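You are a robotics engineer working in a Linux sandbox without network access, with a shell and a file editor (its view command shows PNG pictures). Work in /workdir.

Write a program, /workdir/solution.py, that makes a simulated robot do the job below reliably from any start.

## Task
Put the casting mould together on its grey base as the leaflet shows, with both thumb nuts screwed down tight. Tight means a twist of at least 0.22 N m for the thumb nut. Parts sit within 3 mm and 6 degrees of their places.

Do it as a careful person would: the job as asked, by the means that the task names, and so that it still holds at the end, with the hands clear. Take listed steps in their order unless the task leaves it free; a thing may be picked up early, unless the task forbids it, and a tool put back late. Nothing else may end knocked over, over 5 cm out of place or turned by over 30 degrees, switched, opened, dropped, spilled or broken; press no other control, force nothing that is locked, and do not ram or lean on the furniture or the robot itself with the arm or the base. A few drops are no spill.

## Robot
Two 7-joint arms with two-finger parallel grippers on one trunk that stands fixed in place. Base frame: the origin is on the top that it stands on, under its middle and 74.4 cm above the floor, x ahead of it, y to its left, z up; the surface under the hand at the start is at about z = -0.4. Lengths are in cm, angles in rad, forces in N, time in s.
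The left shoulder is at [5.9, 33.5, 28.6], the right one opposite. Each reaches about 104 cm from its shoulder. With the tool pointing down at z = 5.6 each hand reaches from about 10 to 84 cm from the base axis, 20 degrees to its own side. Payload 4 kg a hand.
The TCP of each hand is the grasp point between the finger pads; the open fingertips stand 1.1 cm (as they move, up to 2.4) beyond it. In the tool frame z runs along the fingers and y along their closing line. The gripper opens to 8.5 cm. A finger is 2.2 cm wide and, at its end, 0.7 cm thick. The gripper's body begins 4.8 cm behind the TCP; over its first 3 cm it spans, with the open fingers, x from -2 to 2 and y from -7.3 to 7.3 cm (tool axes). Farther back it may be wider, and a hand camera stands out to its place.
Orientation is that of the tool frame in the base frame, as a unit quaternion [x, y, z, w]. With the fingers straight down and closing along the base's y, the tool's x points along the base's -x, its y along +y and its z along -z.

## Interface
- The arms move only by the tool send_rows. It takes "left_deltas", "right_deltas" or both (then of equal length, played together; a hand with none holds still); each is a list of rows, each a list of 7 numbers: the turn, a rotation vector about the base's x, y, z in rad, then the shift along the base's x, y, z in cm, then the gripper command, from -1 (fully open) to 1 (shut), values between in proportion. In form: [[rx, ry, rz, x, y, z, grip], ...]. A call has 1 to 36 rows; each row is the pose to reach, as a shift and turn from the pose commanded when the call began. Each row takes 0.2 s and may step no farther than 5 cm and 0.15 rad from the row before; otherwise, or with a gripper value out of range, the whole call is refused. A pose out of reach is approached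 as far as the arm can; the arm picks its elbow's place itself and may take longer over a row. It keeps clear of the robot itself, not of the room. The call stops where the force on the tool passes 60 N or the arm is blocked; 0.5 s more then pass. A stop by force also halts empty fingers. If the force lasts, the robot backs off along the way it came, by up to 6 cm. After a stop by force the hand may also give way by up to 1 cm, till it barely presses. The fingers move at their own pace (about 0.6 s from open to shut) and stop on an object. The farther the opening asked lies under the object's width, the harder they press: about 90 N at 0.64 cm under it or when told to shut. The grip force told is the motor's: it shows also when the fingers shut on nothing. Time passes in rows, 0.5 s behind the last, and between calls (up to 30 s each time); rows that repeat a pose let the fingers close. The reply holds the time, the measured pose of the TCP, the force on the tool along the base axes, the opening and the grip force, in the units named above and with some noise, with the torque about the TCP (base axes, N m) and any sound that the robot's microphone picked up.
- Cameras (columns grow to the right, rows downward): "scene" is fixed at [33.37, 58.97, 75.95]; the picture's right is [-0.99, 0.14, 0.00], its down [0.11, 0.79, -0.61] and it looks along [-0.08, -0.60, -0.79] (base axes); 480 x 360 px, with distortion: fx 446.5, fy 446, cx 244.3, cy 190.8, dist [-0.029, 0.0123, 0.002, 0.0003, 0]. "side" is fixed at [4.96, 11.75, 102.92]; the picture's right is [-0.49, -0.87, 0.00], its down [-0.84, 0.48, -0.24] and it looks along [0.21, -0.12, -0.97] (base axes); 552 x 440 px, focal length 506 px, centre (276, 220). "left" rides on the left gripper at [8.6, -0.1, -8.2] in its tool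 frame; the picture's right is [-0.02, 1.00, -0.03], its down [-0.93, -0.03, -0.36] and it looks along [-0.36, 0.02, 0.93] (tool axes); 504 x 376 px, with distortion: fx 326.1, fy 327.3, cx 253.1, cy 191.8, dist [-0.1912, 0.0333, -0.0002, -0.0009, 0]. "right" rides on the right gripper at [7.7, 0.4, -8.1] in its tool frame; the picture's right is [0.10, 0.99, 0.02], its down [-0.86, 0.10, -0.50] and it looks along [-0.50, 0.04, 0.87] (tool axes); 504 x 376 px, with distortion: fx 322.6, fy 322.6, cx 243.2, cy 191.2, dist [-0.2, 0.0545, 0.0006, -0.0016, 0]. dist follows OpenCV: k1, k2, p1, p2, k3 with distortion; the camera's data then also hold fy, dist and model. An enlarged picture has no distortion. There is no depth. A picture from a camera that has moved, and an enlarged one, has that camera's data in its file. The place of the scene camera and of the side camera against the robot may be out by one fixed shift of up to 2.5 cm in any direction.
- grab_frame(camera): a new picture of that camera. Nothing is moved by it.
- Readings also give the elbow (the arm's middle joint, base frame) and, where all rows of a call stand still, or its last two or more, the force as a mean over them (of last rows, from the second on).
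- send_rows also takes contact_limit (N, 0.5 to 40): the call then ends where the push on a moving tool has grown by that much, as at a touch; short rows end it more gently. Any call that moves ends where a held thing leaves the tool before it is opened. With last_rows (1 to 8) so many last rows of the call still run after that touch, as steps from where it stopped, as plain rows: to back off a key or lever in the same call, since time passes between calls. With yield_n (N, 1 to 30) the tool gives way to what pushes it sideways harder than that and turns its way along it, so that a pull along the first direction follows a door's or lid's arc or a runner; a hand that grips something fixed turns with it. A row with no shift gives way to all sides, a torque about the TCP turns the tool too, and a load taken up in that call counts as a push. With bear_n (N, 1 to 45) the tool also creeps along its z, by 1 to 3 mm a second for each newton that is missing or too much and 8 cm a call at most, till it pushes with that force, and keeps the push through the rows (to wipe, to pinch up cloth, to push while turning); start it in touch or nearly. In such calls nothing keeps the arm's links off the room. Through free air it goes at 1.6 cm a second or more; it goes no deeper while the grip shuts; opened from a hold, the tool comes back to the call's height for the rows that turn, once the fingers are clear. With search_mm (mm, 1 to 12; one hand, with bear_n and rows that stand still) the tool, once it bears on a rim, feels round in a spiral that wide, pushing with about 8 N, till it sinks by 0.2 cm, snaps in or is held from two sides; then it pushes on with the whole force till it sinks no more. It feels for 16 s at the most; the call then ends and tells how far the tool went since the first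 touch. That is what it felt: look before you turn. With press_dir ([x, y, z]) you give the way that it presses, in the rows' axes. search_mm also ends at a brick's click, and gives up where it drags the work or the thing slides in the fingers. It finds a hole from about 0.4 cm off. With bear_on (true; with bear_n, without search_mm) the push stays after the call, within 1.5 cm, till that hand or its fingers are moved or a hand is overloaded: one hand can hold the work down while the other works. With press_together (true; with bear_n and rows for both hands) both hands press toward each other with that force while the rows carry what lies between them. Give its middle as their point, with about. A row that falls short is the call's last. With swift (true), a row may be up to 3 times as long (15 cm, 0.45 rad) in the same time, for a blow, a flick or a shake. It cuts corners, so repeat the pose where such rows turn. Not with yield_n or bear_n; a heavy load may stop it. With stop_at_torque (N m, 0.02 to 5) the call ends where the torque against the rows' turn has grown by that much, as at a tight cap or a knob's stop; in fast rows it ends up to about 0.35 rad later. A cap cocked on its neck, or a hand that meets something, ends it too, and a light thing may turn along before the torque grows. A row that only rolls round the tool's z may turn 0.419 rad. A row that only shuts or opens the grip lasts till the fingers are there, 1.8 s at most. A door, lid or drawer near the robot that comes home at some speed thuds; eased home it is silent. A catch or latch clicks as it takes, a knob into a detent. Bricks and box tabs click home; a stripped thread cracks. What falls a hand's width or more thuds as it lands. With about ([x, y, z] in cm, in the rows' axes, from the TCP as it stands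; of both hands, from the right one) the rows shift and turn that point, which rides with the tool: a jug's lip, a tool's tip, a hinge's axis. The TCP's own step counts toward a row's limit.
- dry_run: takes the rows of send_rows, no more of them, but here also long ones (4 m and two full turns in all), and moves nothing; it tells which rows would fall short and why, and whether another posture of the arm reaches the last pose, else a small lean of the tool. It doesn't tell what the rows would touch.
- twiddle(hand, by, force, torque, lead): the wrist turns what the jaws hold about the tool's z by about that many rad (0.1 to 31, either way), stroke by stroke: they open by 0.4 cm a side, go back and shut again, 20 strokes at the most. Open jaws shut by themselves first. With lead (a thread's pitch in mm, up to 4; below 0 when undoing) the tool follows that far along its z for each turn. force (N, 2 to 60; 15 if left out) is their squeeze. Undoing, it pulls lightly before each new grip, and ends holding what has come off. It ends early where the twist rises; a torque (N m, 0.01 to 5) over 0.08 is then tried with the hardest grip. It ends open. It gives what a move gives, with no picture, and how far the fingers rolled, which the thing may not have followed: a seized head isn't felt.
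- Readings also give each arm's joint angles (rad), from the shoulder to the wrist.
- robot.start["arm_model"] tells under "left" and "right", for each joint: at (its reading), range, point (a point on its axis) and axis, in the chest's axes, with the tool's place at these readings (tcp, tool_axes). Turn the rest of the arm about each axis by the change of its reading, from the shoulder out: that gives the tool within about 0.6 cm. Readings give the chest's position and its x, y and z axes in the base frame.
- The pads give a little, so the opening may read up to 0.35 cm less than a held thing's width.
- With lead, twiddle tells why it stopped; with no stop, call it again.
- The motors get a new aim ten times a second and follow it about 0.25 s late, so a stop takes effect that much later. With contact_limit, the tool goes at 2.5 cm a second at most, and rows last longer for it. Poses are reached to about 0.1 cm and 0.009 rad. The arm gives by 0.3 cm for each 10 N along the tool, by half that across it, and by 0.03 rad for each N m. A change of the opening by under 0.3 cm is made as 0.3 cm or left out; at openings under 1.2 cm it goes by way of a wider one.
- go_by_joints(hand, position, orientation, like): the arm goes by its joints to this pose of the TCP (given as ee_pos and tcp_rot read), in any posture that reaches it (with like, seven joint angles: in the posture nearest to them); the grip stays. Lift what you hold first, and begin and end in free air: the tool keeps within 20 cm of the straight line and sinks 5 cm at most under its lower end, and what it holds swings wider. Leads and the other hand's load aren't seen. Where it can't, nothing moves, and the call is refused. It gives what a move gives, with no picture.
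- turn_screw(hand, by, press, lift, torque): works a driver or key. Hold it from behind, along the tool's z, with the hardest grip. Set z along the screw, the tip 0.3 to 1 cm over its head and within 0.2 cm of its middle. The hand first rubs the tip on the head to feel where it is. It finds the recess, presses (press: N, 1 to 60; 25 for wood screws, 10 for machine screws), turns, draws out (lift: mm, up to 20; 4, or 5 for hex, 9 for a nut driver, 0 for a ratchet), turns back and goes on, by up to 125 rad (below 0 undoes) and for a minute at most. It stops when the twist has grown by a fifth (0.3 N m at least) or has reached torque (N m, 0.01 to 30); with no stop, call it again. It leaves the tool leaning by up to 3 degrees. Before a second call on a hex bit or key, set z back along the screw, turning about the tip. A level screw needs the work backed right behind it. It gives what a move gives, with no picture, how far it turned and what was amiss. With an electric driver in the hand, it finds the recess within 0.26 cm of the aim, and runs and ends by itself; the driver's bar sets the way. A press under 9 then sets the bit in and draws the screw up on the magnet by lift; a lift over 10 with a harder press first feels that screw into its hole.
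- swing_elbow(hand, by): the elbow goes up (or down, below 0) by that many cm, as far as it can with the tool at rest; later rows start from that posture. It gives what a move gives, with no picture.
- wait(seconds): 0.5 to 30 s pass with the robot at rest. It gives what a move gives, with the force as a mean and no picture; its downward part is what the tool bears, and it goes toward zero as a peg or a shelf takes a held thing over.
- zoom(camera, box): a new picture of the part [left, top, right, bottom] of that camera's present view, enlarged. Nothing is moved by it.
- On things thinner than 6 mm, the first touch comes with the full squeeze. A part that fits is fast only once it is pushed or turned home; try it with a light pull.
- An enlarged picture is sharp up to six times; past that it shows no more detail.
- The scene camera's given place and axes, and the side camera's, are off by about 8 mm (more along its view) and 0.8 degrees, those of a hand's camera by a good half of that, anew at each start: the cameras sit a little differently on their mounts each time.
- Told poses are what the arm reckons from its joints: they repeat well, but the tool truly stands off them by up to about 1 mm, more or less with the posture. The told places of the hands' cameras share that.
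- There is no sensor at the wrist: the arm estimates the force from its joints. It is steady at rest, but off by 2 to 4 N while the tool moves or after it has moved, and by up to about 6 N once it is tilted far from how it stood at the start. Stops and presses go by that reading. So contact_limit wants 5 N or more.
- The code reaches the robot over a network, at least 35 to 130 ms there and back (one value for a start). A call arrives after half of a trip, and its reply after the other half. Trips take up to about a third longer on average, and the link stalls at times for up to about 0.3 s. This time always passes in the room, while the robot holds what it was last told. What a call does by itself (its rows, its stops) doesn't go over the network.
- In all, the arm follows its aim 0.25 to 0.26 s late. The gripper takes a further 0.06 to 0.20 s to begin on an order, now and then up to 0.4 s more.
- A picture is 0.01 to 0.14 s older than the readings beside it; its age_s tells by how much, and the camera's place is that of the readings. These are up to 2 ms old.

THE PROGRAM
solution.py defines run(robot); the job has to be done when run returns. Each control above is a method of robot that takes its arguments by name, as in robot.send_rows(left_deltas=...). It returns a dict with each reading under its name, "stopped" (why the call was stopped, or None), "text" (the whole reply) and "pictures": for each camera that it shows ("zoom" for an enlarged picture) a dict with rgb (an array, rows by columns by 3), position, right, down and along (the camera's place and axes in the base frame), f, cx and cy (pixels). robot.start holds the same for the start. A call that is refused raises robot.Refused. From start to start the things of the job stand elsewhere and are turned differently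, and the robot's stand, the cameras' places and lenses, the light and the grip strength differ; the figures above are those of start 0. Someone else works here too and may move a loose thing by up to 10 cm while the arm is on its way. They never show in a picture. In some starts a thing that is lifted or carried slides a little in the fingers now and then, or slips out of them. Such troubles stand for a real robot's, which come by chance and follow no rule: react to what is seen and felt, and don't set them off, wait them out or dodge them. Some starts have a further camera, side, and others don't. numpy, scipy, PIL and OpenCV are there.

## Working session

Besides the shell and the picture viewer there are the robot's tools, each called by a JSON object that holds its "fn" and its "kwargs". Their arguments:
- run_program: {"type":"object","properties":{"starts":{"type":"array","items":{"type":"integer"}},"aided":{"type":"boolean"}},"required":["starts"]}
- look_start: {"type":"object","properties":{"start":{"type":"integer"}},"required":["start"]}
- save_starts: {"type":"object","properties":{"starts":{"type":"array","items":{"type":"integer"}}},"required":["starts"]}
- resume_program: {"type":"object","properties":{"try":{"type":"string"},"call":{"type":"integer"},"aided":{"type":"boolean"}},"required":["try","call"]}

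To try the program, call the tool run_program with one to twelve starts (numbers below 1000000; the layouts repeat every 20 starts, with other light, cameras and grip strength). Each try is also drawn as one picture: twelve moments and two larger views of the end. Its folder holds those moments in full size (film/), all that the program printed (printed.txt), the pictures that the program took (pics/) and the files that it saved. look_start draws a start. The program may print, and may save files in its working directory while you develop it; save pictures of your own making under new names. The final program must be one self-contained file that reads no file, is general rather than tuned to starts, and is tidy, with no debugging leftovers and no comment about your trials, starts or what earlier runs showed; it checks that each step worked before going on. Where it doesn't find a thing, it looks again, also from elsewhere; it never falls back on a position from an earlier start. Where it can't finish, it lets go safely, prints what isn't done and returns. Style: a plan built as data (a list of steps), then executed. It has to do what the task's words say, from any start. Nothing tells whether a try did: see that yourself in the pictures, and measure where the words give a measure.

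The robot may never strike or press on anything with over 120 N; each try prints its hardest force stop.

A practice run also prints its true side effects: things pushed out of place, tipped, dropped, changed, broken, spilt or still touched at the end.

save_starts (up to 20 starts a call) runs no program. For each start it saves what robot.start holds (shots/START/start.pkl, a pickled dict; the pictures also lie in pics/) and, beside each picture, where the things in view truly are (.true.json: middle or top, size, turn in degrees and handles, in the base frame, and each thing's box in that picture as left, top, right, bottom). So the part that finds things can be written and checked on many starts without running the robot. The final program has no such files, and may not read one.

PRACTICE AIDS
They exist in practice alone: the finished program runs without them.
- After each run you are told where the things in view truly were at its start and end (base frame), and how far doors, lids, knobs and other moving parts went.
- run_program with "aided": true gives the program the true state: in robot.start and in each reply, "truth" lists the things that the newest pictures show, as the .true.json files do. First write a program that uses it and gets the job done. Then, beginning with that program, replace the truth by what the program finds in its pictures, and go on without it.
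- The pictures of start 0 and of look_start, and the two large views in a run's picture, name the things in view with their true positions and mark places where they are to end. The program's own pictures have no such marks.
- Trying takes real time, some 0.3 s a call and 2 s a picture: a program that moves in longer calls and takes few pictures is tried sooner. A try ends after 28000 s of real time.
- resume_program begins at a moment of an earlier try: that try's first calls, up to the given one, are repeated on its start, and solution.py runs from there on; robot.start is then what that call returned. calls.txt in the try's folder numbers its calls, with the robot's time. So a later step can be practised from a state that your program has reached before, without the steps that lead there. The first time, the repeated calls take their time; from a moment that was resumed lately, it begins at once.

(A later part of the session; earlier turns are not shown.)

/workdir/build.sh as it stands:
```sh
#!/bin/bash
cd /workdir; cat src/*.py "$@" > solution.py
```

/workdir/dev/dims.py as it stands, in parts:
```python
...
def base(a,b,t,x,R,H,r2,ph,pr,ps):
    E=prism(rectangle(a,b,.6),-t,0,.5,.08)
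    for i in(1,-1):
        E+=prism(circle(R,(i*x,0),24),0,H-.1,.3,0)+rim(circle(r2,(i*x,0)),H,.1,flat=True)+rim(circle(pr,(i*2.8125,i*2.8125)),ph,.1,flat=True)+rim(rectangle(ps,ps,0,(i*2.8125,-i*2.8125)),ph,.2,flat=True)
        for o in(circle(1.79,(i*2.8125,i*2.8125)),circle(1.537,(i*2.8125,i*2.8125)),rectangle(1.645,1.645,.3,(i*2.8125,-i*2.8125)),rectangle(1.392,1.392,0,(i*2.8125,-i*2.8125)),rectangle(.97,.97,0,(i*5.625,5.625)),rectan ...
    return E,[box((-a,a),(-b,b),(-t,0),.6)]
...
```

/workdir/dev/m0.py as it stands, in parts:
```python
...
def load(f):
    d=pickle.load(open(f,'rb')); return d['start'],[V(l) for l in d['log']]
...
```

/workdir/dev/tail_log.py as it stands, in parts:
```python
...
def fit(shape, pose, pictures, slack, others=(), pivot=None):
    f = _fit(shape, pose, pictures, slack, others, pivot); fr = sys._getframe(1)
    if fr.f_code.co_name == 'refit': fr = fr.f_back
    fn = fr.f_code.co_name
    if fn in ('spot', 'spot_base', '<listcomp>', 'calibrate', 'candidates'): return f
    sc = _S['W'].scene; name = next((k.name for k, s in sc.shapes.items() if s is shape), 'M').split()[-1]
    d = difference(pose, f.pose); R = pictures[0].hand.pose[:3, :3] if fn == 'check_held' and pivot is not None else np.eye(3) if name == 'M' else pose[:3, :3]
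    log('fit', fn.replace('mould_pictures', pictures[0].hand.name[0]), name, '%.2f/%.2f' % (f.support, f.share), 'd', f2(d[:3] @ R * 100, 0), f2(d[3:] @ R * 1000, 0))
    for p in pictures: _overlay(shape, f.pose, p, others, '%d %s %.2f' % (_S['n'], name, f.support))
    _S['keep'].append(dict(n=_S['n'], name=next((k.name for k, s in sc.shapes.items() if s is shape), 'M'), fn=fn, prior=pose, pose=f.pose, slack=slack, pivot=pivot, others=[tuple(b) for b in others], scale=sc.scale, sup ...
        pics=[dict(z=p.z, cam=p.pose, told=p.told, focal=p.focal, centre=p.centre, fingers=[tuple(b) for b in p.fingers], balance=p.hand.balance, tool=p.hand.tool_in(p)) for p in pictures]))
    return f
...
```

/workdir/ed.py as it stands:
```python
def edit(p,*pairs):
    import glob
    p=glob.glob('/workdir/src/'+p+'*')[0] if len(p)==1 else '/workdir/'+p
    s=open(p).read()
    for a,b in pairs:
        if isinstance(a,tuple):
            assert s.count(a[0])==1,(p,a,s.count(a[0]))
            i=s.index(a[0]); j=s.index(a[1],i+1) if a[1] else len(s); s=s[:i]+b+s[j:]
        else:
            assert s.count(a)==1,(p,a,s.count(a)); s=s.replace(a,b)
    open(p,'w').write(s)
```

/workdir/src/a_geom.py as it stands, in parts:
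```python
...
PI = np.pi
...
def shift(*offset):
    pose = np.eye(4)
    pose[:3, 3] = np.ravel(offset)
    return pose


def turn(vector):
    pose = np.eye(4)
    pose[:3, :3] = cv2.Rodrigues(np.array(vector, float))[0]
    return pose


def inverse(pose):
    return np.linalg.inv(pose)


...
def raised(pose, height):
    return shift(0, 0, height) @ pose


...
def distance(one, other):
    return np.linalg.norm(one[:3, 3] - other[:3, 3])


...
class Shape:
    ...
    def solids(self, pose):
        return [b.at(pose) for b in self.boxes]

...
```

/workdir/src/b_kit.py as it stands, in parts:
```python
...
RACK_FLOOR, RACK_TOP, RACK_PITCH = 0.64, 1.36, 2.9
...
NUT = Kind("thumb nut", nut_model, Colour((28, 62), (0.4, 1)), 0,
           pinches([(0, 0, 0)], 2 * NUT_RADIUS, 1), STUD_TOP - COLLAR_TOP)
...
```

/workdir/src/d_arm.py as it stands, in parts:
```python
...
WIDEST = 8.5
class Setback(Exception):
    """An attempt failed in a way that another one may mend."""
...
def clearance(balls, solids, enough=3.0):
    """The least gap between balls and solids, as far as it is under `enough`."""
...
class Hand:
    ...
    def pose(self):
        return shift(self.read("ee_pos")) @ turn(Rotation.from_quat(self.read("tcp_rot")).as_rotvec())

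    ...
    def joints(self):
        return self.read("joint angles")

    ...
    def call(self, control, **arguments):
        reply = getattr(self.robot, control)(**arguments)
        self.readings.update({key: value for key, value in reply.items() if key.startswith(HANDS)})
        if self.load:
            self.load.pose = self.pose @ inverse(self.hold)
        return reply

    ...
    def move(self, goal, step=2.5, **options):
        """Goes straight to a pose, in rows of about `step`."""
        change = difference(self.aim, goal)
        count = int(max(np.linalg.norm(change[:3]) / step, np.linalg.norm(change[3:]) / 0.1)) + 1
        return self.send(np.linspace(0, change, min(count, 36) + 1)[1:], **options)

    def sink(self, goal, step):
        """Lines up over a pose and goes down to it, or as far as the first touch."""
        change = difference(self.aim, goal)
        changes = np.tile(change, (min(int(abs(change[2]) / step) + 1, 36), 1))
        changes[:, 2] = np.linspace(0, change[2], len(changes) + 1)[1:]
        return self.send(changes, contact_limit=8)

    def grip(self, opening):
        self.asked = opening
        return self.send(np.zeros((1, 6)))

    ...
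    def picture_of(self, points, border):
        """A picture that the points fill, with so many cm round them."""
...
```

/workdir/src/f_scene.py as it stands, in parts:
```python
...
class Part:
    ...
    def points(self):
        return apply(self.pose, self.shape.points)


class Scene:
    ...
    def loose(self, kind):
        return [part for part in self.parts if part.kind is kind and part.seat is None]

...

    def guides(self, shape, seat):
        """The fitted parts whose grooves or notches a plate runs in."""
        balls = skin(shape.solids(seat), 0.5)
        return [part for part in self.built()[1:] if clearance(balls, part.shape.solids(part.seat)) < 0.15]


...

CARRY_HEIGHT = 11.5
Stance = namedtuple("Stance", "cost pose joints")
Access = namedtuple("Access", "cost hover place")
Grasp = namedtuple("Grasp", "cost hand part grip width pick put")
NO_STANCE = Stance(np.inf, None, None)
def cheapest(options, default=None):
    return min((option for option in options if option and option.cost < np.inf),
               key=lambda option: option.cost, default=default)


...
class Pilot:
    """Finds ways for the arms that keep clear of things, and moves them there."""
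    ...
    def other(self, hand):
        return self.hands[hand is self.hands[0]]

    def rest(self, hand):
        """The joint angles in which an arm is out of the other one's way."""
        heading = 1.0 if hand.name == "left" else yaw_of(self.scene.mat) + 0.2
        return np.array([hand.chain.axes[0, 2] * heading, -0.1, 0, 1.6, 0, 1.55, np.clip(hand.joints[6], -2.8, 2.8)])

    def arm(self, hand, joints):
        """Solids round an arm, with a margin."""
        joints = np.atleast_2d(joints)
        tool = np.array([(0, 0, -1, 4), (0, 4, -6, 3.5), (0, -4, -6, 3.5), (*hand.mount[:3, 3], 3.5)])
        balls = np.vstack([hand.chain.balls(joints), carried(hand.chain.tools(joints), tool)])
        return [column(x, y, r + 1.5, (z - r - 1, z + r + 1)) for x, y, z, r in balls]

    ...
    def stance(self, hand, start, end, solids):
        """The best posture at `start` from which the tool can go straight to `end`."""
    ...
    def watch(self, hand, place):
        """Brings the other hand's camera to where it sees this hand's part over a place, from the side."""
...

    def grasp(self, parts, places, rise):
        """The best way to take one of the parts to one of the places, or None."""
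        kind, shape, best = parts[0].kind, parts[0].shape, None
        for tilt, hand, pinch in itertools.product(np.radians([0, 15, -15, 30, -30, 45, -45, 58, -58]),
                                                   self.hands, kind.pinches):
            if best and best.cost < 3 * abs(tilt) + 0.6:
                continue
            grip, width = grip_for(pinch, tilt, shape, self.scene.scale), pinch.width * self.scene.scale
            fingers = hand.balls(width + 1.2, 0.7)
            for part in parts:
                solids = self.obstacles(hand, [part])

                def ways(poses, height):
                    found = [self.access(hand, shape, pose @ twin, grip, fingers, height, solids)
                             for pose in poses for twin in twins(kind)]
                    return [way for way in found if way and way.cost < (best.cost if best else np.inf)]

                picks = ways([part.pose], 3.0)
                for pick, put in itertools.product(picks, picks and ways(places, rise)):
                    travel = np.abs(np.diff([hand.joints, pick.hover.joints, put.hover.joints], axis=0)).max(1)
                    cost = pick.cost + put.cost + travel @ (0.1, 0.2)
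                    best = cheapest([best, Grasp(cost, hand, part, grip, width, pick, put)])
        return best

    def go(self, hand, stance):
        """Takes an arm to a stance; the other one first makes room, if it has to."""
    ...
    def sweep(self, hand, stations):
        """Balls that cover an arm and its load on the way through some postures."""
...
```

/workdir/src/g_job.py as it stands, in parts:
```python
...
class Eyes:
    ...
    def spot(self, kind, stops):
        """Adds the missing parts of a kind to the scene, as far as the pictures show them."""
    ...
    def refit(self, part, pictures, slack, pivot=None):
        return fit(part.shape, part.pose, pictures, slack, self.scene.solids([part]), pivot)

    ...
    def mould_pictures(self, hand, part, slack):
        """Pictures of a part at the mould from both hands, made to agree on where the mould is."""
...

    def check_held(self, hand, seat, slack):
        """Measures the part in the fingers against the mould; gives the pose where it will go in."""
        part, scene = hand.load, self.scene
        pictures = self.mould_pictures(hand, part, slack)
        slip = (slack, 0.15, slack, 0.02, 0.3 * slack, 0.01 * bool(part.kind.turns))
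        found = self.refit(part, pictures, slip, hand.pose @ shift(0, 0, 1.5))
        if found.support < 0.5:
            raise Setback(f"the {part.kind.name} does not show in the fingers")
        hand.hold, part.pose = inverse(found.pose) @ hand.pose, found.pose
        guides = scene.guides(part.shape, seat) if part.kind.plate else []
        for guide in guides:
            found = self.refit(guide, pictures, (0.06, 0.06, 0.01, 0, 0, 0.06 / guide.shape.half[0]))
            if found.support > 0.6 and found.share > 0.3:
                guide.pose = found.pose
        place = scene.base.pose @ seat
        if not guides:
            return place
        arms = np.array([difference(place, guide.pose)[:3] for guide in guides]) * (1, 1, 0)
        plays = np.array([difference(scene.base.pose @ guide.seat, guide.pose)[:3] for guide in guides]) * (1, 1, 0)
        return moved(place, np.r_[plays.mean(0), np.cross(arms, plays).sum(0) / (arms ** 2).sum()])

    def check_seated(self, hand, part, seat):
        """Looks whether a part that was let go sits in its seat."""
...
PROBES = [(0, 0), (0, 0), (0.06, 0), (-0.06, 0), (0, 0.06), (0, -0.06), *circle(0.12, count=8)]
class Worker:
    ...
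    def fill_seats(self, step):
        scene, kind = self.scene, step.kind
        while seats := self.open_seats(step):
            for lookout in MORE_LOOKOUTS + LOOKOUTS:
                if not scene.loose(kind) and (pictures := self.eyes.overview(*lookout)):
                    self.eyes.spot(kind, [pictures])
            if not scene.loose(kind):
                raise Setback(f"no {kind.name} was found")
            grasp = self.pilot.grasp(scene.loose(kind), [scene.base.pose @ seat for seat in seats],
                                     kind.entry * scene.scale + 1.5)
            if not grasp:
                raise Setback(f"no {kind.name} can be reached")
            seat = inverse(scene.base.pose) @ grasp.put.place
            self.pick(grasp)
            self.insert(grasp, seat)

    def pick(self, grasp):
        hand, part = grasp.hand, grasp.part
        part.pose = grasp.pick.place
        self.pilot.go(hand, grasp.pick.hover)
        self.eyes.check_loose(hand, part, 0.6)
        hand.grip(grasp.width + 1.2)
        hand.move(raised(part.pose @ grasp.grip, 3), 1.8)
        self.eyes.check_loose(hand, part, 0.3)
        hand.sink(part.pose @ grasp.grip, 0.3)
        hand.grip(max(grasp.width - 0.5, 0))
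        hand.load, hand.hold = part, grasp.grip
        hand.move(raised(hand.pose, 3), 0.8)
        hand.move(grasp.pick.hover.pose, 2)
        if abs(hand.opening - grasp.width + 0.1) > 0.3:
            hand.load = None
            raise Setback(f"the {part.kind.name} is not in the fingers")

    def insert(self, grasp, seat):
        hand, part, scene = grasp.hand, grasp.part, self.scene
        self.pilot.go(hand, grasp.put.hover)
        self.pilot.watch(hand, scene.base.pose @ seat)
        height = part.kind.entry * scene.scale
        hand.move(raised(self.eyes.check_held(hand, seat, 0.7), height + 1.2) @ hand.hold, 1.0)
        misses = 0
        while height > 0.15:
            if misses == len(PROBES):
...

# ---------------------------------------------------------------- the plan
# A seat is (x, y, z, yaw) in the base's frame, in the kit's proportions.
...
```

{"fn": "run_program", "kwargs": {"starts": [0,1,2,3,4,6,7,8]}}

```text
start 0: the program crashed; ended at 81 s after 53 calls; force stops 0; side effects: none; picture: runs/011_start0/film.png
truly, at the start (base frame, cm): mould base middle [29.0, 7.9, 3.9], turned -84.0 degrees; round core middle [43.8, -4.0, 0.7], turned 135.0 degrees; corner post middle [24.9, -46.3, 2.5], turned 35.0 degrees; square core middle [31.2, -39.7, 0.7], turned -107.0 degrees; corner post middle [44.0, -13.3, 2.5], turned 122.0 degrees; square core middle [35.8, -6.3, 0.7], turned 2.0 degrees; corner post middle [19.6, -43.9, 2.5], turned 98.0 degrees; round core middle [45.4, 10.4, 0.7], turned 158.0 degrees; corner post middle [14.2, -0.3, 2.5], turned 147.0 degrees; mould wall middle [23.6, 32.0, 2.7], turned 75.0 degrees; mould wall middle [26.8, 31.1, 2.7], turned 75.0 degrees; mould wall middle [30.0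, 30.3, 2.7], turned 75.0 degrees; mould wall middle [33.2, 29.4, 2.7], turned 75.0 degrees; blue divider middle [39.7, 27.6, 2.7], turned 75.0 degrees; yellow divider middle [36.4, 28.5, 2.7], turned 75.0 degrees; pouring collar middle [22.2, -21.3, 0.1], turned -76.0 degrees
truly, at the end (base frame, cm): mould base middle [29.0, 7.9, 3.9], turned -84.0 degrees; round core middle [43.8, -4.0, 0.7], turned 135.0 degrees; corner post middle [24.9, -46.3, 2.5], turned 35.0 degrees; square core middle [31.2, -39.7, 0.7], turned -107.0 degrees; corner post middle [44.0, -13.3, 2.5], turned 122.0 degrees; square core middle [35.8, -6.3, 0.7], turned 2.0 degrees; corner post middle [19.6, -43.9, 2.5], turned 98.0 degrees; round core middle [45.4, 10.4, 0.7], turned 158.0 degrees; corner post middle [14.2, -0.3, 2.5], turned 147.0 degrees; mould wall middle [23.6, 32.0, 2.7], turned 75.0 degrees; mould wall middle [26.8, 31.1, 2.7], turned 75.0 degrees; mould wall middle [30.0, 30.3, 2.7], turned 75.0 degrees; mould wall middle [33.2, 29.4, 2.7], turned 75.0 degrees; blue divider middle [39.7, 27.6, 2.7], turned 75.0 degrees; yellow divider middle [36.4, 28.5, 2.7], turned 75.0 degrees; pouring collar middle [22.2, -21.3, 0.1], turned -76.0 degrees
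Traceback (most recent call last):
  File "solution.py", line 1525, in run
    try: _run(robot)
         ~~~~^^^^^^^
  File "solution.py", line 1449, in run
    step.action(worker, step)
    ~~~~~~~~~~~^^^^^^^^^^^^^^
  File "solution.py", line 1346, in look_over
    self.eyes.survey()
    ~~~~~~~~~~~~~~~~^^
  File "solution.py", line 1200, in survey
    self.spot(kind, stops)
    ~~~~~~~~~^^^^^^^^^^^^^
  File "solution.py", line 1517, in _spot2
    t = time.process_time(); r = _spot(self, kind, stops, *a, **k)
        ^^^^
NameError: name 'time' is not defined. Did you forget to import 'time'?

Traceback (most recent call last):
  File "solution.py", line 1527, in run
    pickle.dump(_S['keep'], open('fits.pkl', 'wb')); log('END cpu %.0f' % time.process_time())
                                                                          ^^^^
NameError: name 'time' is not defined. Did you forget to import 'time'?

start 1: the program crashed; ended at 82 s after 52 calls; force stops 0; side effects: none; picture: runs/011_start1/film.png
truly, at the start (base frame, cm): mould base middle [26.6, 18.4, 3.8], turned -80.0 degrees; round core middle [38.1, 29.9, 0.4], turned 108.0 degrees; corner post middle [51.7, -14.4, 2.3], turned -165.0 degrees; square core middle [37.8, -7.9, 0.4], turned -88.0 degrees; corner post middle [47.2, -16.2, 2.3], turned 98.0 degrees; square core middle [1.9, 19.7, 0.4], turned -95.0 degrees; corner post middle [12.9, -24.1, 2.3], turned 38.0 degrees; round core middle [42.9, -0.4, 0.4], turned 67.0 degrees; corner post middle [32.6, -24.7, 2.3], turned -78.0 degrees; mould wall middle [16.6, 40.3, 2.5], turned 99.0 degrees; mould wall middle [20.2, 40.8, 2.5], turned 99.0 degrees; mould wall middle [23.7, 41.4, 2.5], turned 99.0 degrees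; mould wall middle [27.2, 42.0, 2.5], turned 99.0 degrees; blue divider middle [30.7, 42.6, 2.5], turned 99.0 degrees; yellow divider middle [34.2, 43.2, 2.5], turned 99.0 degrees; pouring collar middle [19.3, -10.2, -0.2], turned -77.0 degrees
truly, at the end (base frame, cm): mould base middle [26.6, 18.4, 3.8], turned -80.0 degrees; round core middle [38.1, 29.9, 0.4], turned 108.0 degrees; corner post middle [51.7, -14.4, 2.3], turned -165.0 degrees; square core middle [37.8, -7.9, 0.4], turned -88.0 degrees; corner post middle [47.2, -16.2, 2.3], turned 98.0 degrees; square core middle [1.9, 19.7, 0.4], turned -95.0 degrees; corner post middle [12.9, -24.1, 2.3], turned 38.0 degrees; round core middle [42.9, -0.4, 0.4], turned 67.0 degrees; corner post middle [32.6, -24.7, 2.3], turned -78.0 degrees; mould wall middle [16.6, 40.3, 2.5], turned 99.0 degrees; mould wall middle [20.2, 40.8, 2.5], turned 99.0 degrees; mould wall middle [23.7, 41.4, 2.5], turned 99.0 degrees; mould wall middle [27.2, 42.0, 2.5], turned 99.0 degrees; blue divider middle [30.7, 42.6, 2.5], turned 99.0 degrees; yellow divider middle [34.2, 43.2, 2.5], turned 99.0 degrees; pouring collar middle [19.3, -10.2, -0.2], turned -77.0 degrees
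Traceback (most recent call last):
  File "solution.py", line 1525, in run
    try: _run(robot)
         ~~~~^^^^^^^
  File "solution.py", line 1449, in run
    step.action(worker, step)
    ~~~~~~~~~~~^^^^^^^^^^^^^^
  File "solution.py", line 1346, in look_over
    self.eyes.survey()
    ~~~~~~~~~~~~~~~~^^
  File "solution.py", line 1200, in survey
    self.spot(kind, stops)
    ~~~~~~~~~^^^^^^^^^^^^^
  File "solution.py", line 1517, in _spot2
    t = time.process_time(); r = _spot(self, kind, stops, *a, **k)
        ^^^^
NameError: name 'time' is not defined. Did you forget to import 'time'?

Traceback (most recent call last):
  File "solution.py", line 1527, in run
    pickle.dump(_S['keep'], open('fits.pkl', 'wb')); log('END cpu %.0f' % time.process_time())
                                                                          ^^^^
NameError: name 'time' is not defined. Did you forget to import 'time'?

start 2: the program crashed; ended at 80 s after 52 calls; force stops 0; side effects: none; picture: runs/011_start2/film.png
truly, at the start (base frame, cm): mould base middle [29.1, 8.0, 3.5], turned -82.0 degrees; round core middle [1.8, -12.5, 0.2], turned 4.0 degrees; corner post middle [13.7, -11.1, 2.1], turned 96.0 degrees; square core middle [41.1, 20.4, 0.2], turned 101.0 degrees; corner post middle [27.7, -40.5, 2.1], turned 175.0 degrees; square core middle [41.8, 10.5, 0.2], turned 125.0 degrees; corner post middle [34.9, -25.7, 2.1], turned -51.0 degrees; round core middle [35.6, -12.7, 0.2], turned -51.0 degrees; corner post middle [37.7, -17.6, 2.1], turned -128.0 degrees; mould wall middle [19.9, 32.4, 2.3], turned 90.0 degrees; mould wall middle [23.3, 32.4, 2.3], turned 90.0 degrees; mould wall middle [26.8, 32.4, 2.3], turned 90.0 degrees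; mould wall middle [30.3, 32.4, 2.3], turned 90.0 degrees; blue divider middle [37.3, 32.5, 2.3], turned -90.0 degrees; yellow divider middle [33.8, 32.5, 2.3], turned -90.0 degrees; pouring collar middle [24.4, -20.0, -0.4], turned -89.0 degrees
truly, at the end (base frame, cm): mould base middle [29.1, 8.0, 3.5], turned -82.0 degrees; round core middle [1.8, -12.5, 0.2], turned 4.0 degrees; corner post middle [13.7, -11.1, 2.1], turned 96.0 degrees; square core middle [41.1, 20.4, 0.2], turned 101.0 degrees; corner post middle [27.7, -40.5, 2.1], turned 175.0 degrees; square core middle [41.8, 10.5, 0.2], turned 125.0 degrees; corner post middle [34.9, -25.7, 2.1], turned -51.0 degrees; round core middle [35.6, -12.7, 0.2], turned -51.0 degrees; corner post middle [37.7, -17.6, 2.1], turned -128.0 degrees; mould wall middle [19.9, 32.4, 2.3], turned 90.0 degrees; mould wall middle [23.3, 32.4, 2.3], turned 90.0 degrees; mould wall middle [26.8, 32.4, 2.3], turned 90.0 degrees; mould wall middle [30.3, 32.4, 2.3], turned 90.0 degrees; blue divider middle [37.3, 32.5, 2.3], turned -90.0 degrees; yellow divider middle [33.8, 32.5, 2.3], turned -90.0 degrees; pouring collar middle [24.4, -20.0, -0.4], turned -89.0 degrees
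Traceback (most recent call last):
  File "solution.py", line 1525, in run
    try: _run(robot)
         ~~~~^^^^^^^
  File "solution.py", line 1449, in run
    step.action(worker, step)
    ~~~~~~~~~~~^^^^^^^^^^^^^^
  File "solution.py", line 1346, in look_over
    self.eyes.survey()
    ~~~~~~~~~~~~~~~~^^
  File "solution.py", line 1200, in survey
    self.spot(kind, stops)
    ~~~~~~~~~^^^^^^^^^^^^^
  File "solution.py", line 1517, in _spot2
    t = time.process_time(); r = _spot(self, kind, stops, *a, **k)
        ^^^^
NameError: name 'time' is not defined. Did you forget to import 'time'?

Traceback (most recent call last):
  File "solution.py", line 1527, in run
    pickle.dump(_S['keep'], open('fits.pkl', 'wb')); log('END cpu %.0f' % time.process_time())
                                                                          ^^^^
NameError: name 'time' is not defined. Did you forget to import 'time'?

start 3: the program crashed; ended at 79 s after 52 calls; force stops 0; side effects: none; picture: runs/011_start3/film.png
truly, at the start (base frame, cm): mould base middle [26.1, 20.8, 3.9], turned -84.0 degrees; round core middle [40.5, 30.5, 0.3], turned -89.0 degrees; corner post middle [13.4, -13.4, 2.4], turned 3.0 degrees; square core middle [41.7, -9.8, 0.3], turned 11.0 degrees; corner post middle [38.8, 8.3, 2.4], turned 55.0 degrees; square core middle [10.0, 15.5, 0.3], turned -65.0 degrees; corner post middle [47.2, 2.5, 2.4], turned -41.0 degrees; round core middle [42.2, 23.4, 0.3], turned -147.0 degrees; corner post middle [40.5, 0.9, 2.4], turned 80.0 degrees; mould wall middle [17.0, 42.1, 2.6], turned 104.0 degrees; mould wall middle [20.6, 42.9, 2.6], turned 104.0 degrees; mould wall middle [24.3, 43.8, 2.6], turned 104.0 degrees; mould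 wall middle [27.9, 44.7, 2.6], turned 104.0 degrees; blue divider middle [35.2, 46.5, 2.6], turned -76.0 degrees; yellow divider middle [31.6, 45.6, 2.6], turned -76.0 degrees; pouring collar middle [29.3, -6.3, -0.3], turned -80.0 degrees
truly, at the end (base frame, cm): mould base middle [26.1, 20.8, 3.9], turned -84.0 degrees; round core middle [40.5, 30.5, 0.3], turned -89.0 degrees; corner post middle [13.4, -13.4, 2.4], turned 3.0 degrees; square core middle [41.7, -9.8, 0.3], turned 11.0 degrees; corner post middle [38.8, 8.3, 2.4], turned 55.0 degrees; square core middle [10.0, 15.5, 0.3], turned -65.0 degrees; corner post middle [47.2, 2.5, 2.4], turned -41.0 degrees; round core middle [42.2, 23.4, 0.3], turned -147.0 degrees; corner post middle [40.5, 0.9, 2.4], turned 80.0 degrees; mould wall middle [17.0, 42.1, 2.6], turned 104.0 degrees; mould wall middle [20.6, 42.9, 2.6], turned 104.0 degrees; mould wall middle [24.3, 43.8, 2.6], turned 104.0 degrees; mould wall middle [27.9, 44.7, 2.6], turned 104.0 degrees; blue divider middle [35.2, 46.5, 2.6], turned -76.0 degrees; yellow divider middle [31.6, 45.6, 2.6], turned -76.0 degrees; pouring collar middle [29.3, -6.3, -0.3], turned -80.0 degrees
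Traceback (most recent call last):
  File "solution.py", line 1525, in run
    try: _run(robot)
         ~~~~^^^^^^^
  File "solution.py", line 1449, in run
    step.action(worker, step)
    ~~~~~~~~~~~^^^^^^^^^^^^^^
  File "solution.py", line 1346, in look_over
    self.eyes.survey()
    ~~~~~~~~~~~~~~~~^^
  File "solution.py", line 1200, in survey
    self.spot(kind, stops)
    ~~~~~~~~~^^^^^^^^^^^^^
  File "solution.py", line 1517, in _spot2
    t = time.process_time(); r = _spot(self, kind, stops, *a, **k)
        ^^^^
NameError: name 'time' is not defined. Did you forget to import 'time'?

Traceback (most recent call last):
  File "solution.py", line 1527, in run
    pickle.dump(_S['keep'], open('fits.pkl', 'wb')); log('END cpu %.0f' % time.process_time())
                                                                          ^^^^
NameError: name 'time' is not defined. Did you forget to import 'time'?

start 4: the program crashed; ended at 80 s after 53 calls; force stops 0; side effects: none; picture: runs/011_start4/film.png
truly, at the start (base frame, cm): mould base middle [26.7, 7.0, 4.3], turned -85.0 degrees; round core middle [6.9, 8.6, 0.6], turned -80.0 degrees; corner post middle [35.3, -34.3, 2.8], turned -56.0 degrees; square core middle [40.0, 12.1, 0.6], turned 106.0 degrees; corner post middle [48.3, -27.7, 2.8], turned 48.0 degrees; square core middle [40.9, 5.7, 0.6], turned -88.0 degrees; corner post middle [44.6, -10.3, 2.8], turned 173.0 degrees; round core middle [44.4, -18.4, 0.6], turned -72.0 degrees; corner post middle [15.5, -9.9, 2.8], turned -152.0 degrees; mould wall middle [17.1, 29.3, 3.0], turned 96.0 degrees; mould wall middle [20.9, 29.8, 3.0], turned 96.0 degrees; mould wall middle [24.8, 30.2, 3.0], turned 96.0 degrees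; mould wall middle [28.6, 30.6, 3.0], turned 96.0 degrees; blue divider middle [36.2, 31.5, 3.0], turned -84.0 degrees; yellow divider middle [32.4, 31.0, 3.0], turned -84.0 degrees; pouring collar middle [29.1, -19.4, 0.0], turned -79.0 degrees
truly, at the end (base frame, cm): mould base middle [26.7, 7.0, 4.3], turned -85.0 degrees; round core middle [6.9, 8.6, 0.6], turned -80.0 degrees; corner post middle [35.3, -34.3, 2.8], turned -56.0 degrees; square core middle [40.0, 12.1, 0.6], turned 106.0 degrees; corner post middle [48.3, -27.7, 2.8], turned 48.0 degrees; square core middle [40.9, 5.7, 0.6], turned -88.0 degrees; corner post middle [44.6, -10.3, 2.8], turned 173.0 degrees; round core middle [44.4, -18.4, 0.6], turned -72.0 degrees; corner post middle [15.5, -9.9, 2.8], turned -152.0 degrees; mould wall middle [17.1, 29.3, 3.0], turned 96.0 degrees; mould wall middle [20.9, 29.8, 3.0], turned 96.0 degrees; mould wall middle [24.8, 30.2, 3.0], turned 96.0 degrees; mould wall middle [28.6, 30.6, 3.0], turned 96.0 degrees; blue divider middle [36.2, 31.5, 3.0], turned -84.0 degrees; yellow divider middle [32.4, 31.0, 3.0], turned -84.0 degrees; pouring collar middle [29.1, -19.4, 0.0], turned -79.0 degrees
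Traceback (most recent call last):
  File "solution.py", line 1525, in run
    try: _run(robot)
         ~~~~^^^^^^^
  File "solution.py", line 1449, in run
    step.action(worker, step)
    ~~~~~~~~~~~^^^^^^^^^^^^^^
  File "solution.py", line 1346, in look_over
    self.eyes.survey()
    ~~~~~~~~~~~~~~~~^^
  File "solution.py", line 1200, in survey
    self.spot(kind, stops)
    ~~~~~~~~~^^^^^^^^^^^^^
  File "solution.py", line 1517, in _spot2
    t = time.process_time(); r = _spot(self, kind, stops, *a, **k)
        ^^^^
NameError: name 'time' is not defined. Did you forget to import 'time'?

Traceback (most recent call last):
  File "solution.py", line 1527, in run
    pickle.dump(_S['keep'], open('fits.pkl', 'wb')); log('END cpu %.0f' % time.process_time())
                                                                          ^^^^
NameError: name 'time' is not defined. Did you forget to import 'time'?

start 6: the program crashed; ended at 83 s after 52 calls; force stops 0; side effects: none; picture: runs/011_start6/film.png
truly, at the start (base frame, cm): mould base middle [27.9, 15.5, 4.4], turned -83.0 degrees; round core middle [39.1, 22.7, 1.0], turned -29.0 degrees; corner post middle [15.0, 14.5, 3.0], turned 162.0 degrees; square core middle [36.1, -3.5, 1.0], turned -178.0 degrees; corner post middle [42.6, -23.8, 3.0], turned 80.0 degrees; square core middle [45.3, -16.8, 1.0], turned -8.0 degrees; corner post middle [19.0, -35.5, 3.0], turned 0.0 degrees; round core middle [42.6, 16.8, 1.0], turned -64.0 degrees; corner post middle [34.5, -33.9, 3.0], turned 47.0 degrees; mould wall middle [18.6, 43.2, 3.2], turned 81.0 degrees; mould wall middle [22.0, 42.6, 3.2], turned 81.0 degrees; mould wall middle [25.5, 42.1, 3.2], turned 81.0 degrees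; mould wall middle [29.0, 41.5, 3.2], turned 81.0 degrees; blue divider middle [32.4, 40.9, 3.2], turned 81.0 degrees; yellow divider middle [35.9, 40.4, 3.2], turned 81.0 degrees; pouring collar middle [20.3, -9.0, 0.5], turned 11.0 degrees
truly, at the end (base frame, cm): mould base middle [27.9, 15.5, 4.4], turned -83.0 degrees; round core middle [39.1, 22.7, 1.0], turned -29.0 degrees; corner post middle [15.0, 14.5, 3.0], turned 162.0 degrees; square core middle [36.1, -3.5, 1.0], turned -178.0 degrees; corner post middle [42.6, -23.8, 3.0], turned 80.0 degrees; square core middle [45.3, -16.8, 1.0], turned -8.0 degrees; corner post middle [19.0, -35.5, 3.0], turned 0.0 degrees; round core middle [42.6, 16.8, 1.0], turned -64.0 degrees; corner post middle [34.5, -33.9, 3.0], turned 47.0 degrees; mould wall middle [18.6, 43.2, 3.2], turned 81.0 degrees; mould wall middle [22.0, 42.6, 3.2], turned 81.0 degrees; mould wall middle [25.5, 42.1, 3.2], turned 81.0 degrees; mould wall middle [29.0, 41.5, 3.2], turned 81.0 degrees; blue divider middle [32.4, 40.9, 3.2], turned 81.0 degrees; yellow divider middle [35.9, 40.4, 3.2], turned 81.0 degrees; pouring collar middle [20.3, -9.0, 0.5], turned 11.0 degrees
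Traceback (most recent call last):
  File "solution.py", line 1525, in run
    try: _run(robot)
         ~~~~^^^^^^^
  File "solution.py", line 1449, in run
    step.action(worker, step)
    ~~~~~~~~~~~^^^^^^^^^^^^^^
  File "solution.py", line 1346, in look_over
    self.eyes.survey()
    ~~~~~~~~~~~~~~~~^^
  File "solution.py", line 1200, in survey
    self.spot(kind, stops)
    ~~~~~~~~~^^^^^^^^^^^^^
  File "solution.py", line 1517, in _spot2
    t = time.process_time(); r = _spot(self, kind, stops, *a, **k)
        ^^^^
NameError: name 'time' is not defined. Did you forget to import 'time'?

Traceback (most recent call last):
  File "solution.py", line 1527, in run
    pickle.dump(_S['keep'], open('fits.pkl', 'wb')); log('END cpu %.0f' % time.process_time())
                                                                          ^^^^
NameError: name 'time' is not defined. Did you forget to import 'time'?

start 7: the program crashed; ended at 82 s after 52 calls; force stops 0; side effects: none; picture: runs/011_start7/film.png
truly, at the start (base frame, cm): mould base middle [31.2, 5.8, 4.0], turned -85.0 degrees; round core middle [15.7, -1.6, 0.4], turned -159.0 degrees; corner post middle [47.6, -36.7, 2.5], turned 161.0 degrees; square core middle [44.8, -31.1, 0.4], turned 73.0 degrees; corner post middle [47.0, -7.9, 2.5], turned 118.0 degrees; square core middle [43.8, -13.1, 0.4], turned -138.0 degrees; corner post middle [5.1, -24.7, 2.5], turned -25.0 degrees; round core middle [45.8, 13.7, 0.4], turned 134.0 degrees; corner post middle [46.2, -20.1, 2.5], turned 178.0 degrees; mould wall middle [21.0, 30.2, 2.7], turned 95.0 degrees; mould wall middle [24.7, 30.5, 2.7], turned 95.0 degrees; mould wall middle [28.4, 30.8, 2.7], turned 95.0 degrees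; mould wall middle [32.2, 31.1, 2.7], turned 95.0 degrees; blue divider middle [35.9, 31.4, 2.7], turned 95.0 degrees; yellow divider middle [39.6, 31.7, 2.7], turned 95.0 degrees; pouring collar middle [30.4, -20.1, -0.2], turned -88.0 degrees
truly, at the end (base frame, cm): mould base middle [31.2, 5.8, 4.0], turned -85.0 degrees; round core middle [15.7, -1.6, 0.4], turned -159.0 degrees; corner post middle [47.6, -36.7, 2.5], turned 161.0 degrees; square core middle [44.8, -31.1, 0.4], turned 73.0 degrees; corner post middle [47.0, -7.9, 2.5], turned 118.0 degrees; square core middle [43.8, -13.1, 0.4], turned -138.0 degrees; corner post middle [5.1, -24.7, 2.5], turned -25.0 degrees; round core middle [45.8, 13.7, 0.4], turned 134.0 degrees; corner post middle [46.2, -20.1, 2.5], turned 178.0 degrees; mould wall middle [21.0, 30.2, 2.7], turned 95.0 degrees; mould wall middle [24.7, 30.5, 2.7], turned 95.0 degrees; mould wall middle [28.4, 30.8, 2.7], turned 95.0 degrees; mould wall middle [32.2, 31.1, 2.7], turned 95.0 degrees; blue divider middle [35.9, 31.4, 2.7], turned 95.0 degrees; yellow divider middle [39.6, 31.7, 2.7], turned 95.0 degrees; pouring collar middle [30.4, -20.1, -0.2], turned -88.0 degrees
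Traceback (most recent call last):
  File "solution.py", line 1525, in run
    try: _run(robot)
         ~~~~^^^^^^^
  File "solution.py", line 1449, in run
    step.action(worker, step)
    ~~~~~~~~~~~^^^^^^^^^^^^^^
  File "solution.py", line 1346, in look_over
    self.eyes.survey()
    ~~~~~~~~~~~~~~~~^^
  File "solution.py", line 1200, in survey
    self.spot(kind, stops)
    ~~~~~~~~~^^^^^^^^^^^^^
  File "solution.py", line 1517, in _spot2
    t = time.process_time(); r = _spot(self, kind, stops, *a, **k)
        ^^^^
NameError: name 'time' is not defined. Did you forget to import 'time'?

Traceback (most recent call last):
  File "solution.py", line 1527, in run
    pickle.dump(_S['keep'], open('fits.pkl', 'wb')); log('END cpu %.0f' % time.process_time())
                                                                          ^^^^
NameError: name 'time' is not defined. Did you forget to import 'time'?

start 8: the program crashed; ended at 84 s after 53 calls; force stops 0; side effects: none; picture: runs/011_start8/film.png
truly, at the start (base frame, cm): mould base middle [28.9, 5.7, 4.2], turned -92.0 degrees; round core middle [41.5, -16.0, 0.5], turned -61.0 degrees; corner post middle [5.4, -21.7, 2.7], turned 178.0 degrees; square core middle [44.6, 0.1, 0.5], turned -74.0 degrees; corner post middle [45.3, -7.9, 2.7], turned -87.0 degrees; square core middle [44.0, 12.4, 0.5], turned -100.0 degrees; corner post middle [33.8, -46.1, 2.7], turned 122.0 degrees; round core middle [10.1, -2.1, 0.5], turned 131.0 degrees; corner post middle [47.1, -29.4, 2.7], turned 140.0 degrees; mould wall middle [22.1, 29.6, 2.9], turned 95.0 degrees; mould wall middle [25.9, 29.9, 2.9], turned 95.0 degrees; mould wall middle [29.8, 30.2, 2.9], turned 95.0 degrees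; mould wall middle [33.7, 30.6, 2.9], turned 95.0 degrees; blue divider middle [37.5, 30.9, 2.9], turned 95.0 degrees; yellow divider middle [41.4, 31.2, 2.9], turned 95.0 degrees; pouring collar middle [29.1, -20.5, -0.1], turned -87.0 degrees
truly, at the end (base frame, cm): mould base middle [28.9, 5.7, 4.2], turned -92.0 degrees; round core middle [41.5, -16.0, 0.5], turned -61.0 degrees; corner post middle [5.4, -21.7, 2.7], turned 178.0 degrees; square core middle [44.6, 0.1, 0.5], turned -74.0 degrees; corner post middle [45.3, -7.9, 2.7], turned -87.0 degrees; square core middle [44.0, 12.4, 0.5], turned -100.0 degrees; corner post middle [33.8, -46.1, 2.7], turned 122.0 degrees; round core middle [10.1, -2.1, 0.5], turned 131.0 degrees; corner post middle [47.1, -29.4, 2.7], turned 140.0 degrees; mould wall middle [22.1, 29.6, 2.9], turned 95.0 degrees; mould wall middle [25.9, 29.9, 2.9], turned 95.0 degrees; mould wall middle [29.8, 30.2, 2.9], turned 95.0 degrees; mould wall middle [33.7, 30.6, 2.9], turned 95.0 degrees; blue divider middle [37.5, 30.9, 2.9], turned 95.0 degrees; yellow divider middle [41.4, 31.2, 2.9], turned 95.0 degrees; pouring collar middle [29.1, -20.5, -0.1], turned -87.0 degrees
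Traceback (most recent call last):
  File "solution.py", line 1525, in run
    try: _run(robot)
         ~~~~^^^^^^^
  File "solution.py", line 1449, in run
    step.action(worker, step)
    ~~~~~~~~~~~^^^^^^^^^^^^^^
  File "solution.py", line 1346, in look_over
    self.eyes.survey()
    ~~~~~~~~~~~~~~~~^^
  File "solution.py", line 1200, in survey
    self.spot(kind, stops)
    ~~~~~~~~~^^^^^^^^^^^^^
  File "solution.py", line 1517, in _spot2
    t = time.process_time(); r = _spot(self, kind, stops, *a, **k)
        ^^^^
NameError: name 'time' is not defined. Did you forget to import 'time'?

Traceback (most recent call last):
  File "solution.py", line 1527, in run
    pickle.dump(_S['keep'], open('fits.pkl', 'wb')); log('END cpu %.0f' % time.process_time())
                                                                          ^^^^
NameError: name 'time' is not defined. Did you forget to import 'time'?
```

```bash
cd /workdir && cat > /tmp/dbg.py <<'E'

_d=Pilot.detour
def _d2(self,hand,stance):
    try: _d(self,hand,stance)
    except Setback:
        o=self.other(hand); print(hand.joints,stance.joints,stance.pose[:3,3],o.joints)
        for n,S in (('scene',self.scene.solids([hand.load])),('arm',self.arm(o,o.joints))):
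            print(n,[round(clearance(self.sweep(hand,[q,q]),S,9),1) for q in np.linspace(hand.joints,stance.joints,9)])
        raise
Pilot.detour=_d2
E
./build.sh dev/tail_log.py /tmp/dbg.py; python3 dev/mock.py 0 | sed 's/np.float64//g'; python3 dev/mock.py 3 | sed 's/np.float64//g'
```

```text
[-0.164  0.251 -0.682  1.593  0.162  1.354  2.602] [ 1.666  0.623 -0.3    1.654  0.684  1.528 -0.506] [11.962 -4.946 20.92 ] [1.071 0.485 0.    1.817 0.    0.839 0.605]
scene [(6.5), (6.3), (6.1), (5.8), (5.5), (5.2), (5.0), (4.8), (3.9)]
arm [(6.0), (-0.8), (-6.4), (-6.0), (-6.1), (-6.3), (-2.9), (2.5), (5.9)]
the left arm found no free way
0 robot 14s cpu 2s seated 0 r0:1.1
[-1.    -0.1    0.     1.6    0.     1.55   2.555] [1.727 0.177 0.    1.992 0.381 1.357 0.316] [13.398  8.594 25.392] [1.111 0.848 0.    1.103 0.    1.191 0.564]
scene [(6.9), (7.0), (7.0), (7.0), (7.0), (7.0), (6.9), (6.8), (5.5)]
arm [9, 9, (5.0), (-3.6), (-6.4), (-8.4), (-7.5), (-2.6), (7.1)]
the left arm found no free way
3 robot 459s cpu 15s seated 14 r0:0.7 r0:0.9 r0:0.9 l0:1.5 l0:0.5 r0:0.4 r0:0.6 l-15:1.3 r15:1.7 l-15:1.9 r15:2.1 l-30:3.4 l-15:1.8 l0:1.6 r0:2.0
```

```bash
cd /workdir && python3 - <<'E'
from ed import edit
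edit('f',('''                best = cheapest([best, stance and stance._replace(cost=stance.cost + cost)], NO_STANCE)
''','''                if stance and clearance(self.sweep(watcher, [watcher.joints, stance.joints]), arm) > 2:
                    astray = abs(stance.joints[0] - self.rest(watcher)[0])
                    best = cheapest([best, stance._replace(cost=stance.cost + cost + 0.5 * astray)])
'''))
E
./build.sh dev/tail_log.py; python3 dev/mock.py 0 2 4 & python3 dev/mock.py 3 6 7; wait; grep -c "go_by" /tmp/mock?/log.txt
```

```text
3 robot 494s cpu 15s seated 17 r0:0.7 r0:0.9 r0:0.9 l0:1.5 l0:0.5 r0:0.4 r0:0.6 l-15:1.3 r15:1.7 l-15:1.9 r-15:2.1 l-30:3.4 l-15:1.8 l0:1.6 r0:1.9 r0:1.7 r-15:3.6
0 robot 489s cpu 16s seated 17 r0:1.1 r-30:5.5 r0:1.0 r0:1.0 r0:0.9 r0:1.0 r-15:2.1 r-30:2.7 r0:1.1 r0:1.1 r0:1.7 r0:1.8 l0:0.7 l0:0.9 l0:2.2 r0:1.7 r-15:2.8
2 robot 499s cpu 16s seated 17 r0:0.9 l0:0.9 r0:0.9 l0:1.7 l0:0.7 r0:0.8 r0:1.3 r-45:3.7 r0:0.7 r0:0.7 r0:1.6 r15:1.9 l0:0.8 l0:1.2 l0:2.2 r0:1.8 r-15:2.8
6 robot 491s cpu 18s seated 17 r0:0.9 r0:1.0 r0:0.8 r0:0.9 r0:0.7 r0:0.8 r-15:1.2 r-30:3.5 r15:1.8 r15:1.9 r15:2.1 l-15:2.6 l0:1.9 l0:0.9 l0:1.9 r0:1.7 r-15:3.5
4 robot 507s cpu 15s seated 17 r0:0.6 l0:0.6 r0:0.5 r-15:1.6 l0:0.4 l0:0.4 r0:0.4 r0:1.0 r0:0.4 r0:0.2 r0:0.9 r15:1.5 r15:2.0 r0:1.0 r0:2.0 r0:1.6 r-15:3.3
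7 robot 489s cpu 15s seated 17 r0:0.8 r0:0.8 l0:0.6 l0:0.6 l0:0.5 r0:0.5 r-15:1.2 l-30:3.0 r0:0.4 r0:0.2 r0:1.0 r0:1.3 l0:0.7 l0:1.4 r0:2.1 r0:1.7 r-15:3.3
/tmp/mock0/log.txt:63
/tmp/mock2/log.txt:65
/tmp/mock3/log.txt:64
/tmp/mock4/log.txt:68
/tmp/mock6/log.txt:64
/tmp/mock7/log.txt:62
```

```bash
cd /workdir && python3 - <<'E'
from ed import edit
edit('f',
('''    def guides(self''','''    def spots(self, part):
        """Free places where a part can be put down upright for a new grip, the handiest first."""
        if part.kind.plate:
            free = [slot for slot in self.slots if all(distance(slot, other.pose) > 2 for other in self.parts)]
            return sorted(free, key=lambda slot: -slot[0, 3])[:3]
        solids, radius = self.solids(), np.linalg.norm(part.shape.half[:2])
        places = [np.array([x, y, self.table + part.shape.half[2]]) for x in range(12, 42, 3) for y in range(-30, 30, 3)]
        room = [(clearance(np.array([[*place, radius]]), solids, 6.0), place) for place in places]
        room.sort(key=lambda pair: 0.15 * np.linalg.norm(pair[1][:2] - (30, -4)) - pair[0])
        return [shift(place) @ turn(yaw * Z) for gap, place in room[:3] if gap > 0.5 for yaw in (0, PI / 4)]

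    def guides(self'''),
('''    def grasp(self, parts, places, rise):''','''    def grasp(self, parts, places, rise, tilts=TILTS):'''),
('''itertools.product(np.radians([0, 15, -15, 30, -30, 45, -45, 58, -58]),
                                                   self.hands, kind.pinches):''','''itertools.product(tilts, self.hands, kind.pinches):'''),
("CARRY_HEIGHT = 11.5\n","CARRY_HEIGHT = 11.5\nTILTS = np.radians([0, 15, -15, 30, -30, 45, -45, 58, -58])\n"))
edit('g',
(('    def check_held(self','        guides = scene.guides('),'''    def check_held(self, hand, pictures, slack):
        """Measures how the part lies in the fingers."""
        part = hand.load
        slip = (slack, 0.15, slack, 0.02, 0.3 * slack, 0.01 * bool(part.kind.turns))
        found = self.refit(part, pictures, slip, hand.pose @ shift(0, 0, 1.5))
        if found.support < 0.5:
            raise Setback(f"the {part.kind.name} does not show in the fingers")
        hand.hold, part.pose = inverse(found.pose) @ hand.pose, found.pose

    def sight_spot(self, hand, spot, slack):
        """Measures the held part over a free spot; gives that spot."""
        self.check_held(hand, [viewer.picture_of(hand.load.points(), 2) for viewer in self.hands], slack)
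        return spot

    def sight_seat(self, hand, seat, slack):
        """Measures the held part against the mould; gives the pose at which it will go in."""
        part, scene = hand.load, self.scene
        pictures = self.mould_pictures(hand, part, slack)
        self.check_held(hand, pictures, slack)
'''),
(('            grasp = self.pilot.grasp(scene.loose','    def pick(self'),'''            places = [scene.base.pose @ seat for seat in seats]
            grasp = self.pilot.grasp(scene.loose(kind), places, kind.entry * scene.scale + 1.5,
                                     TILTS[:1] if kind is NUT else TILTS)
            if grasp:
                seat = inverse(scene.base.pose) @ grasp.put.place
                self.pick(grasp)
                self.insert(grasp, seat)
            else:
                self.shift_part(scene.loose(kind))

    def shift_part(self, parts):
        """Moves one of the parts to where it can be gripped better."""
        grasp = self.pilot.grasp(parts, self.scene.spots(parts[0]), 3.0)
        if not grasp:
            raise Setback(f"no {parts[0].kind.name} can be reached")
        self.pick(grasp)
        entry = grasp.part.kind.plate * (RACK_TOP - RACK_FLOOR)
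        self.lower(grasp, entry, lambda slack: self.eyes.sight_spot(grasp.hand, grasp.put.place, slack))
        self.release(grasp.hand)
        grasp.part.pose = grasp.put.place
        self.withdraw(grasp)

'''),
(('    def insert(self','# ---------------------------------------------------------------- the plan'),'''    def lower(self, grasp, entry, sight):
        """Lowers the held part into the place that sight() gives, and feels round where it catches."""
        hand, part = grasp.hand, grasp.part
        self.pilot.go(hand, grasp.put.hover)
        self.pilot.watch(hand, grasp.put.place)
        height, misses = entry * self.scene.scale, 0
        hand.move(raised(sight(0.7), height + 1.2) @ hand.hold, 1.0)
        while misses < len(PROBES):
            place = sight(0.3) @ shift(*PROBES[misses], 0)
            hand.move(raised(place, height + 0.6) @ hand.hold, 0.3)
            hand.sink(raised(place, -0.3) @ hand.hold, 0.16)
            reached = part.pose[2, 3] - place[2, 3]
            if reached < 0.15 or (part.kind is NUT and entry):
                return
            misses, height = 0 if reached < height - 0.3 else misses + 1, reached
            hand.move(raised(hand.pose, 1.0), 0.5)
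        raise Setback(f"the {part.kind.name} does not go in")

    def release(self, hand):
        hand.load = None
        hand.grip(hand.opening + 1.0)
        hand.move(raised(hand.pose, 3), 1)

    def withdraw(self, grasp):
        grasp.hand.move(grasp.put.hover.pose)
        grasp.hand.grip(WIDEST)

    def insert(self, grasp, seat):
        hand, part = grasp.hand, grasp.part
        self.lower(grasp, part.kind.entry, lambda slack: self.eyes.sight_seat(hand, seat, slack))
        if part.kind is NUT:
            for _ in range(4):
                self.eyes.refit(part, self.eyes.mould_pictures(hand, part, 0.3), (0.2, 0.2, 0.5, 0.05, 0.05, 0))
                reply = hand.call("twiddle", hand=hand.name, by=20, force=15, torque=0.3, lead=1.0)
                hand.aim = hand.pose
        self.release(hand)
        self.eyes.check_seated(hand, part, seat)
        self.withdraw(grasp)


'''))
edit('dev/tail_log.py',("R = pictures[0].hand.pose[:3, :3] if fn","R = pivot[:3, :3] if fn"))
E
./build.sh dev/tail_log.py; python3 dev/mock.py 0 & python3 dev/mock.py 12; wait
```

```text
0 robot 512s cpu 17s seated 17 r0:1.1 r-30:5.5 r0:1.0 r0:1.0 r0:0.9 r0:1.0 r-15:2.1 r-30:2.7 r0:1.1 r0:1.1 r0:1.7 r0:1.8 l0:0.7 l0:0.9 l0:2.2 r0:1.7 NONE r-15:1.1 r0:1.7
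12 robot 571s cpu 19s seated 17 l15:2.3 l-15:2.4 l0:0.6 r0:0.7 r0:0.5 r0:0.7 r-15:1.8 r30:2.4 r0:0.8 r0:0.9 r15:2.9 NONE l45:6.0 r30:3.0 r15:1.3 r15:1.6 l0:2.5 r0:1.8 NONE r-15:1.5 r0:1.7
```

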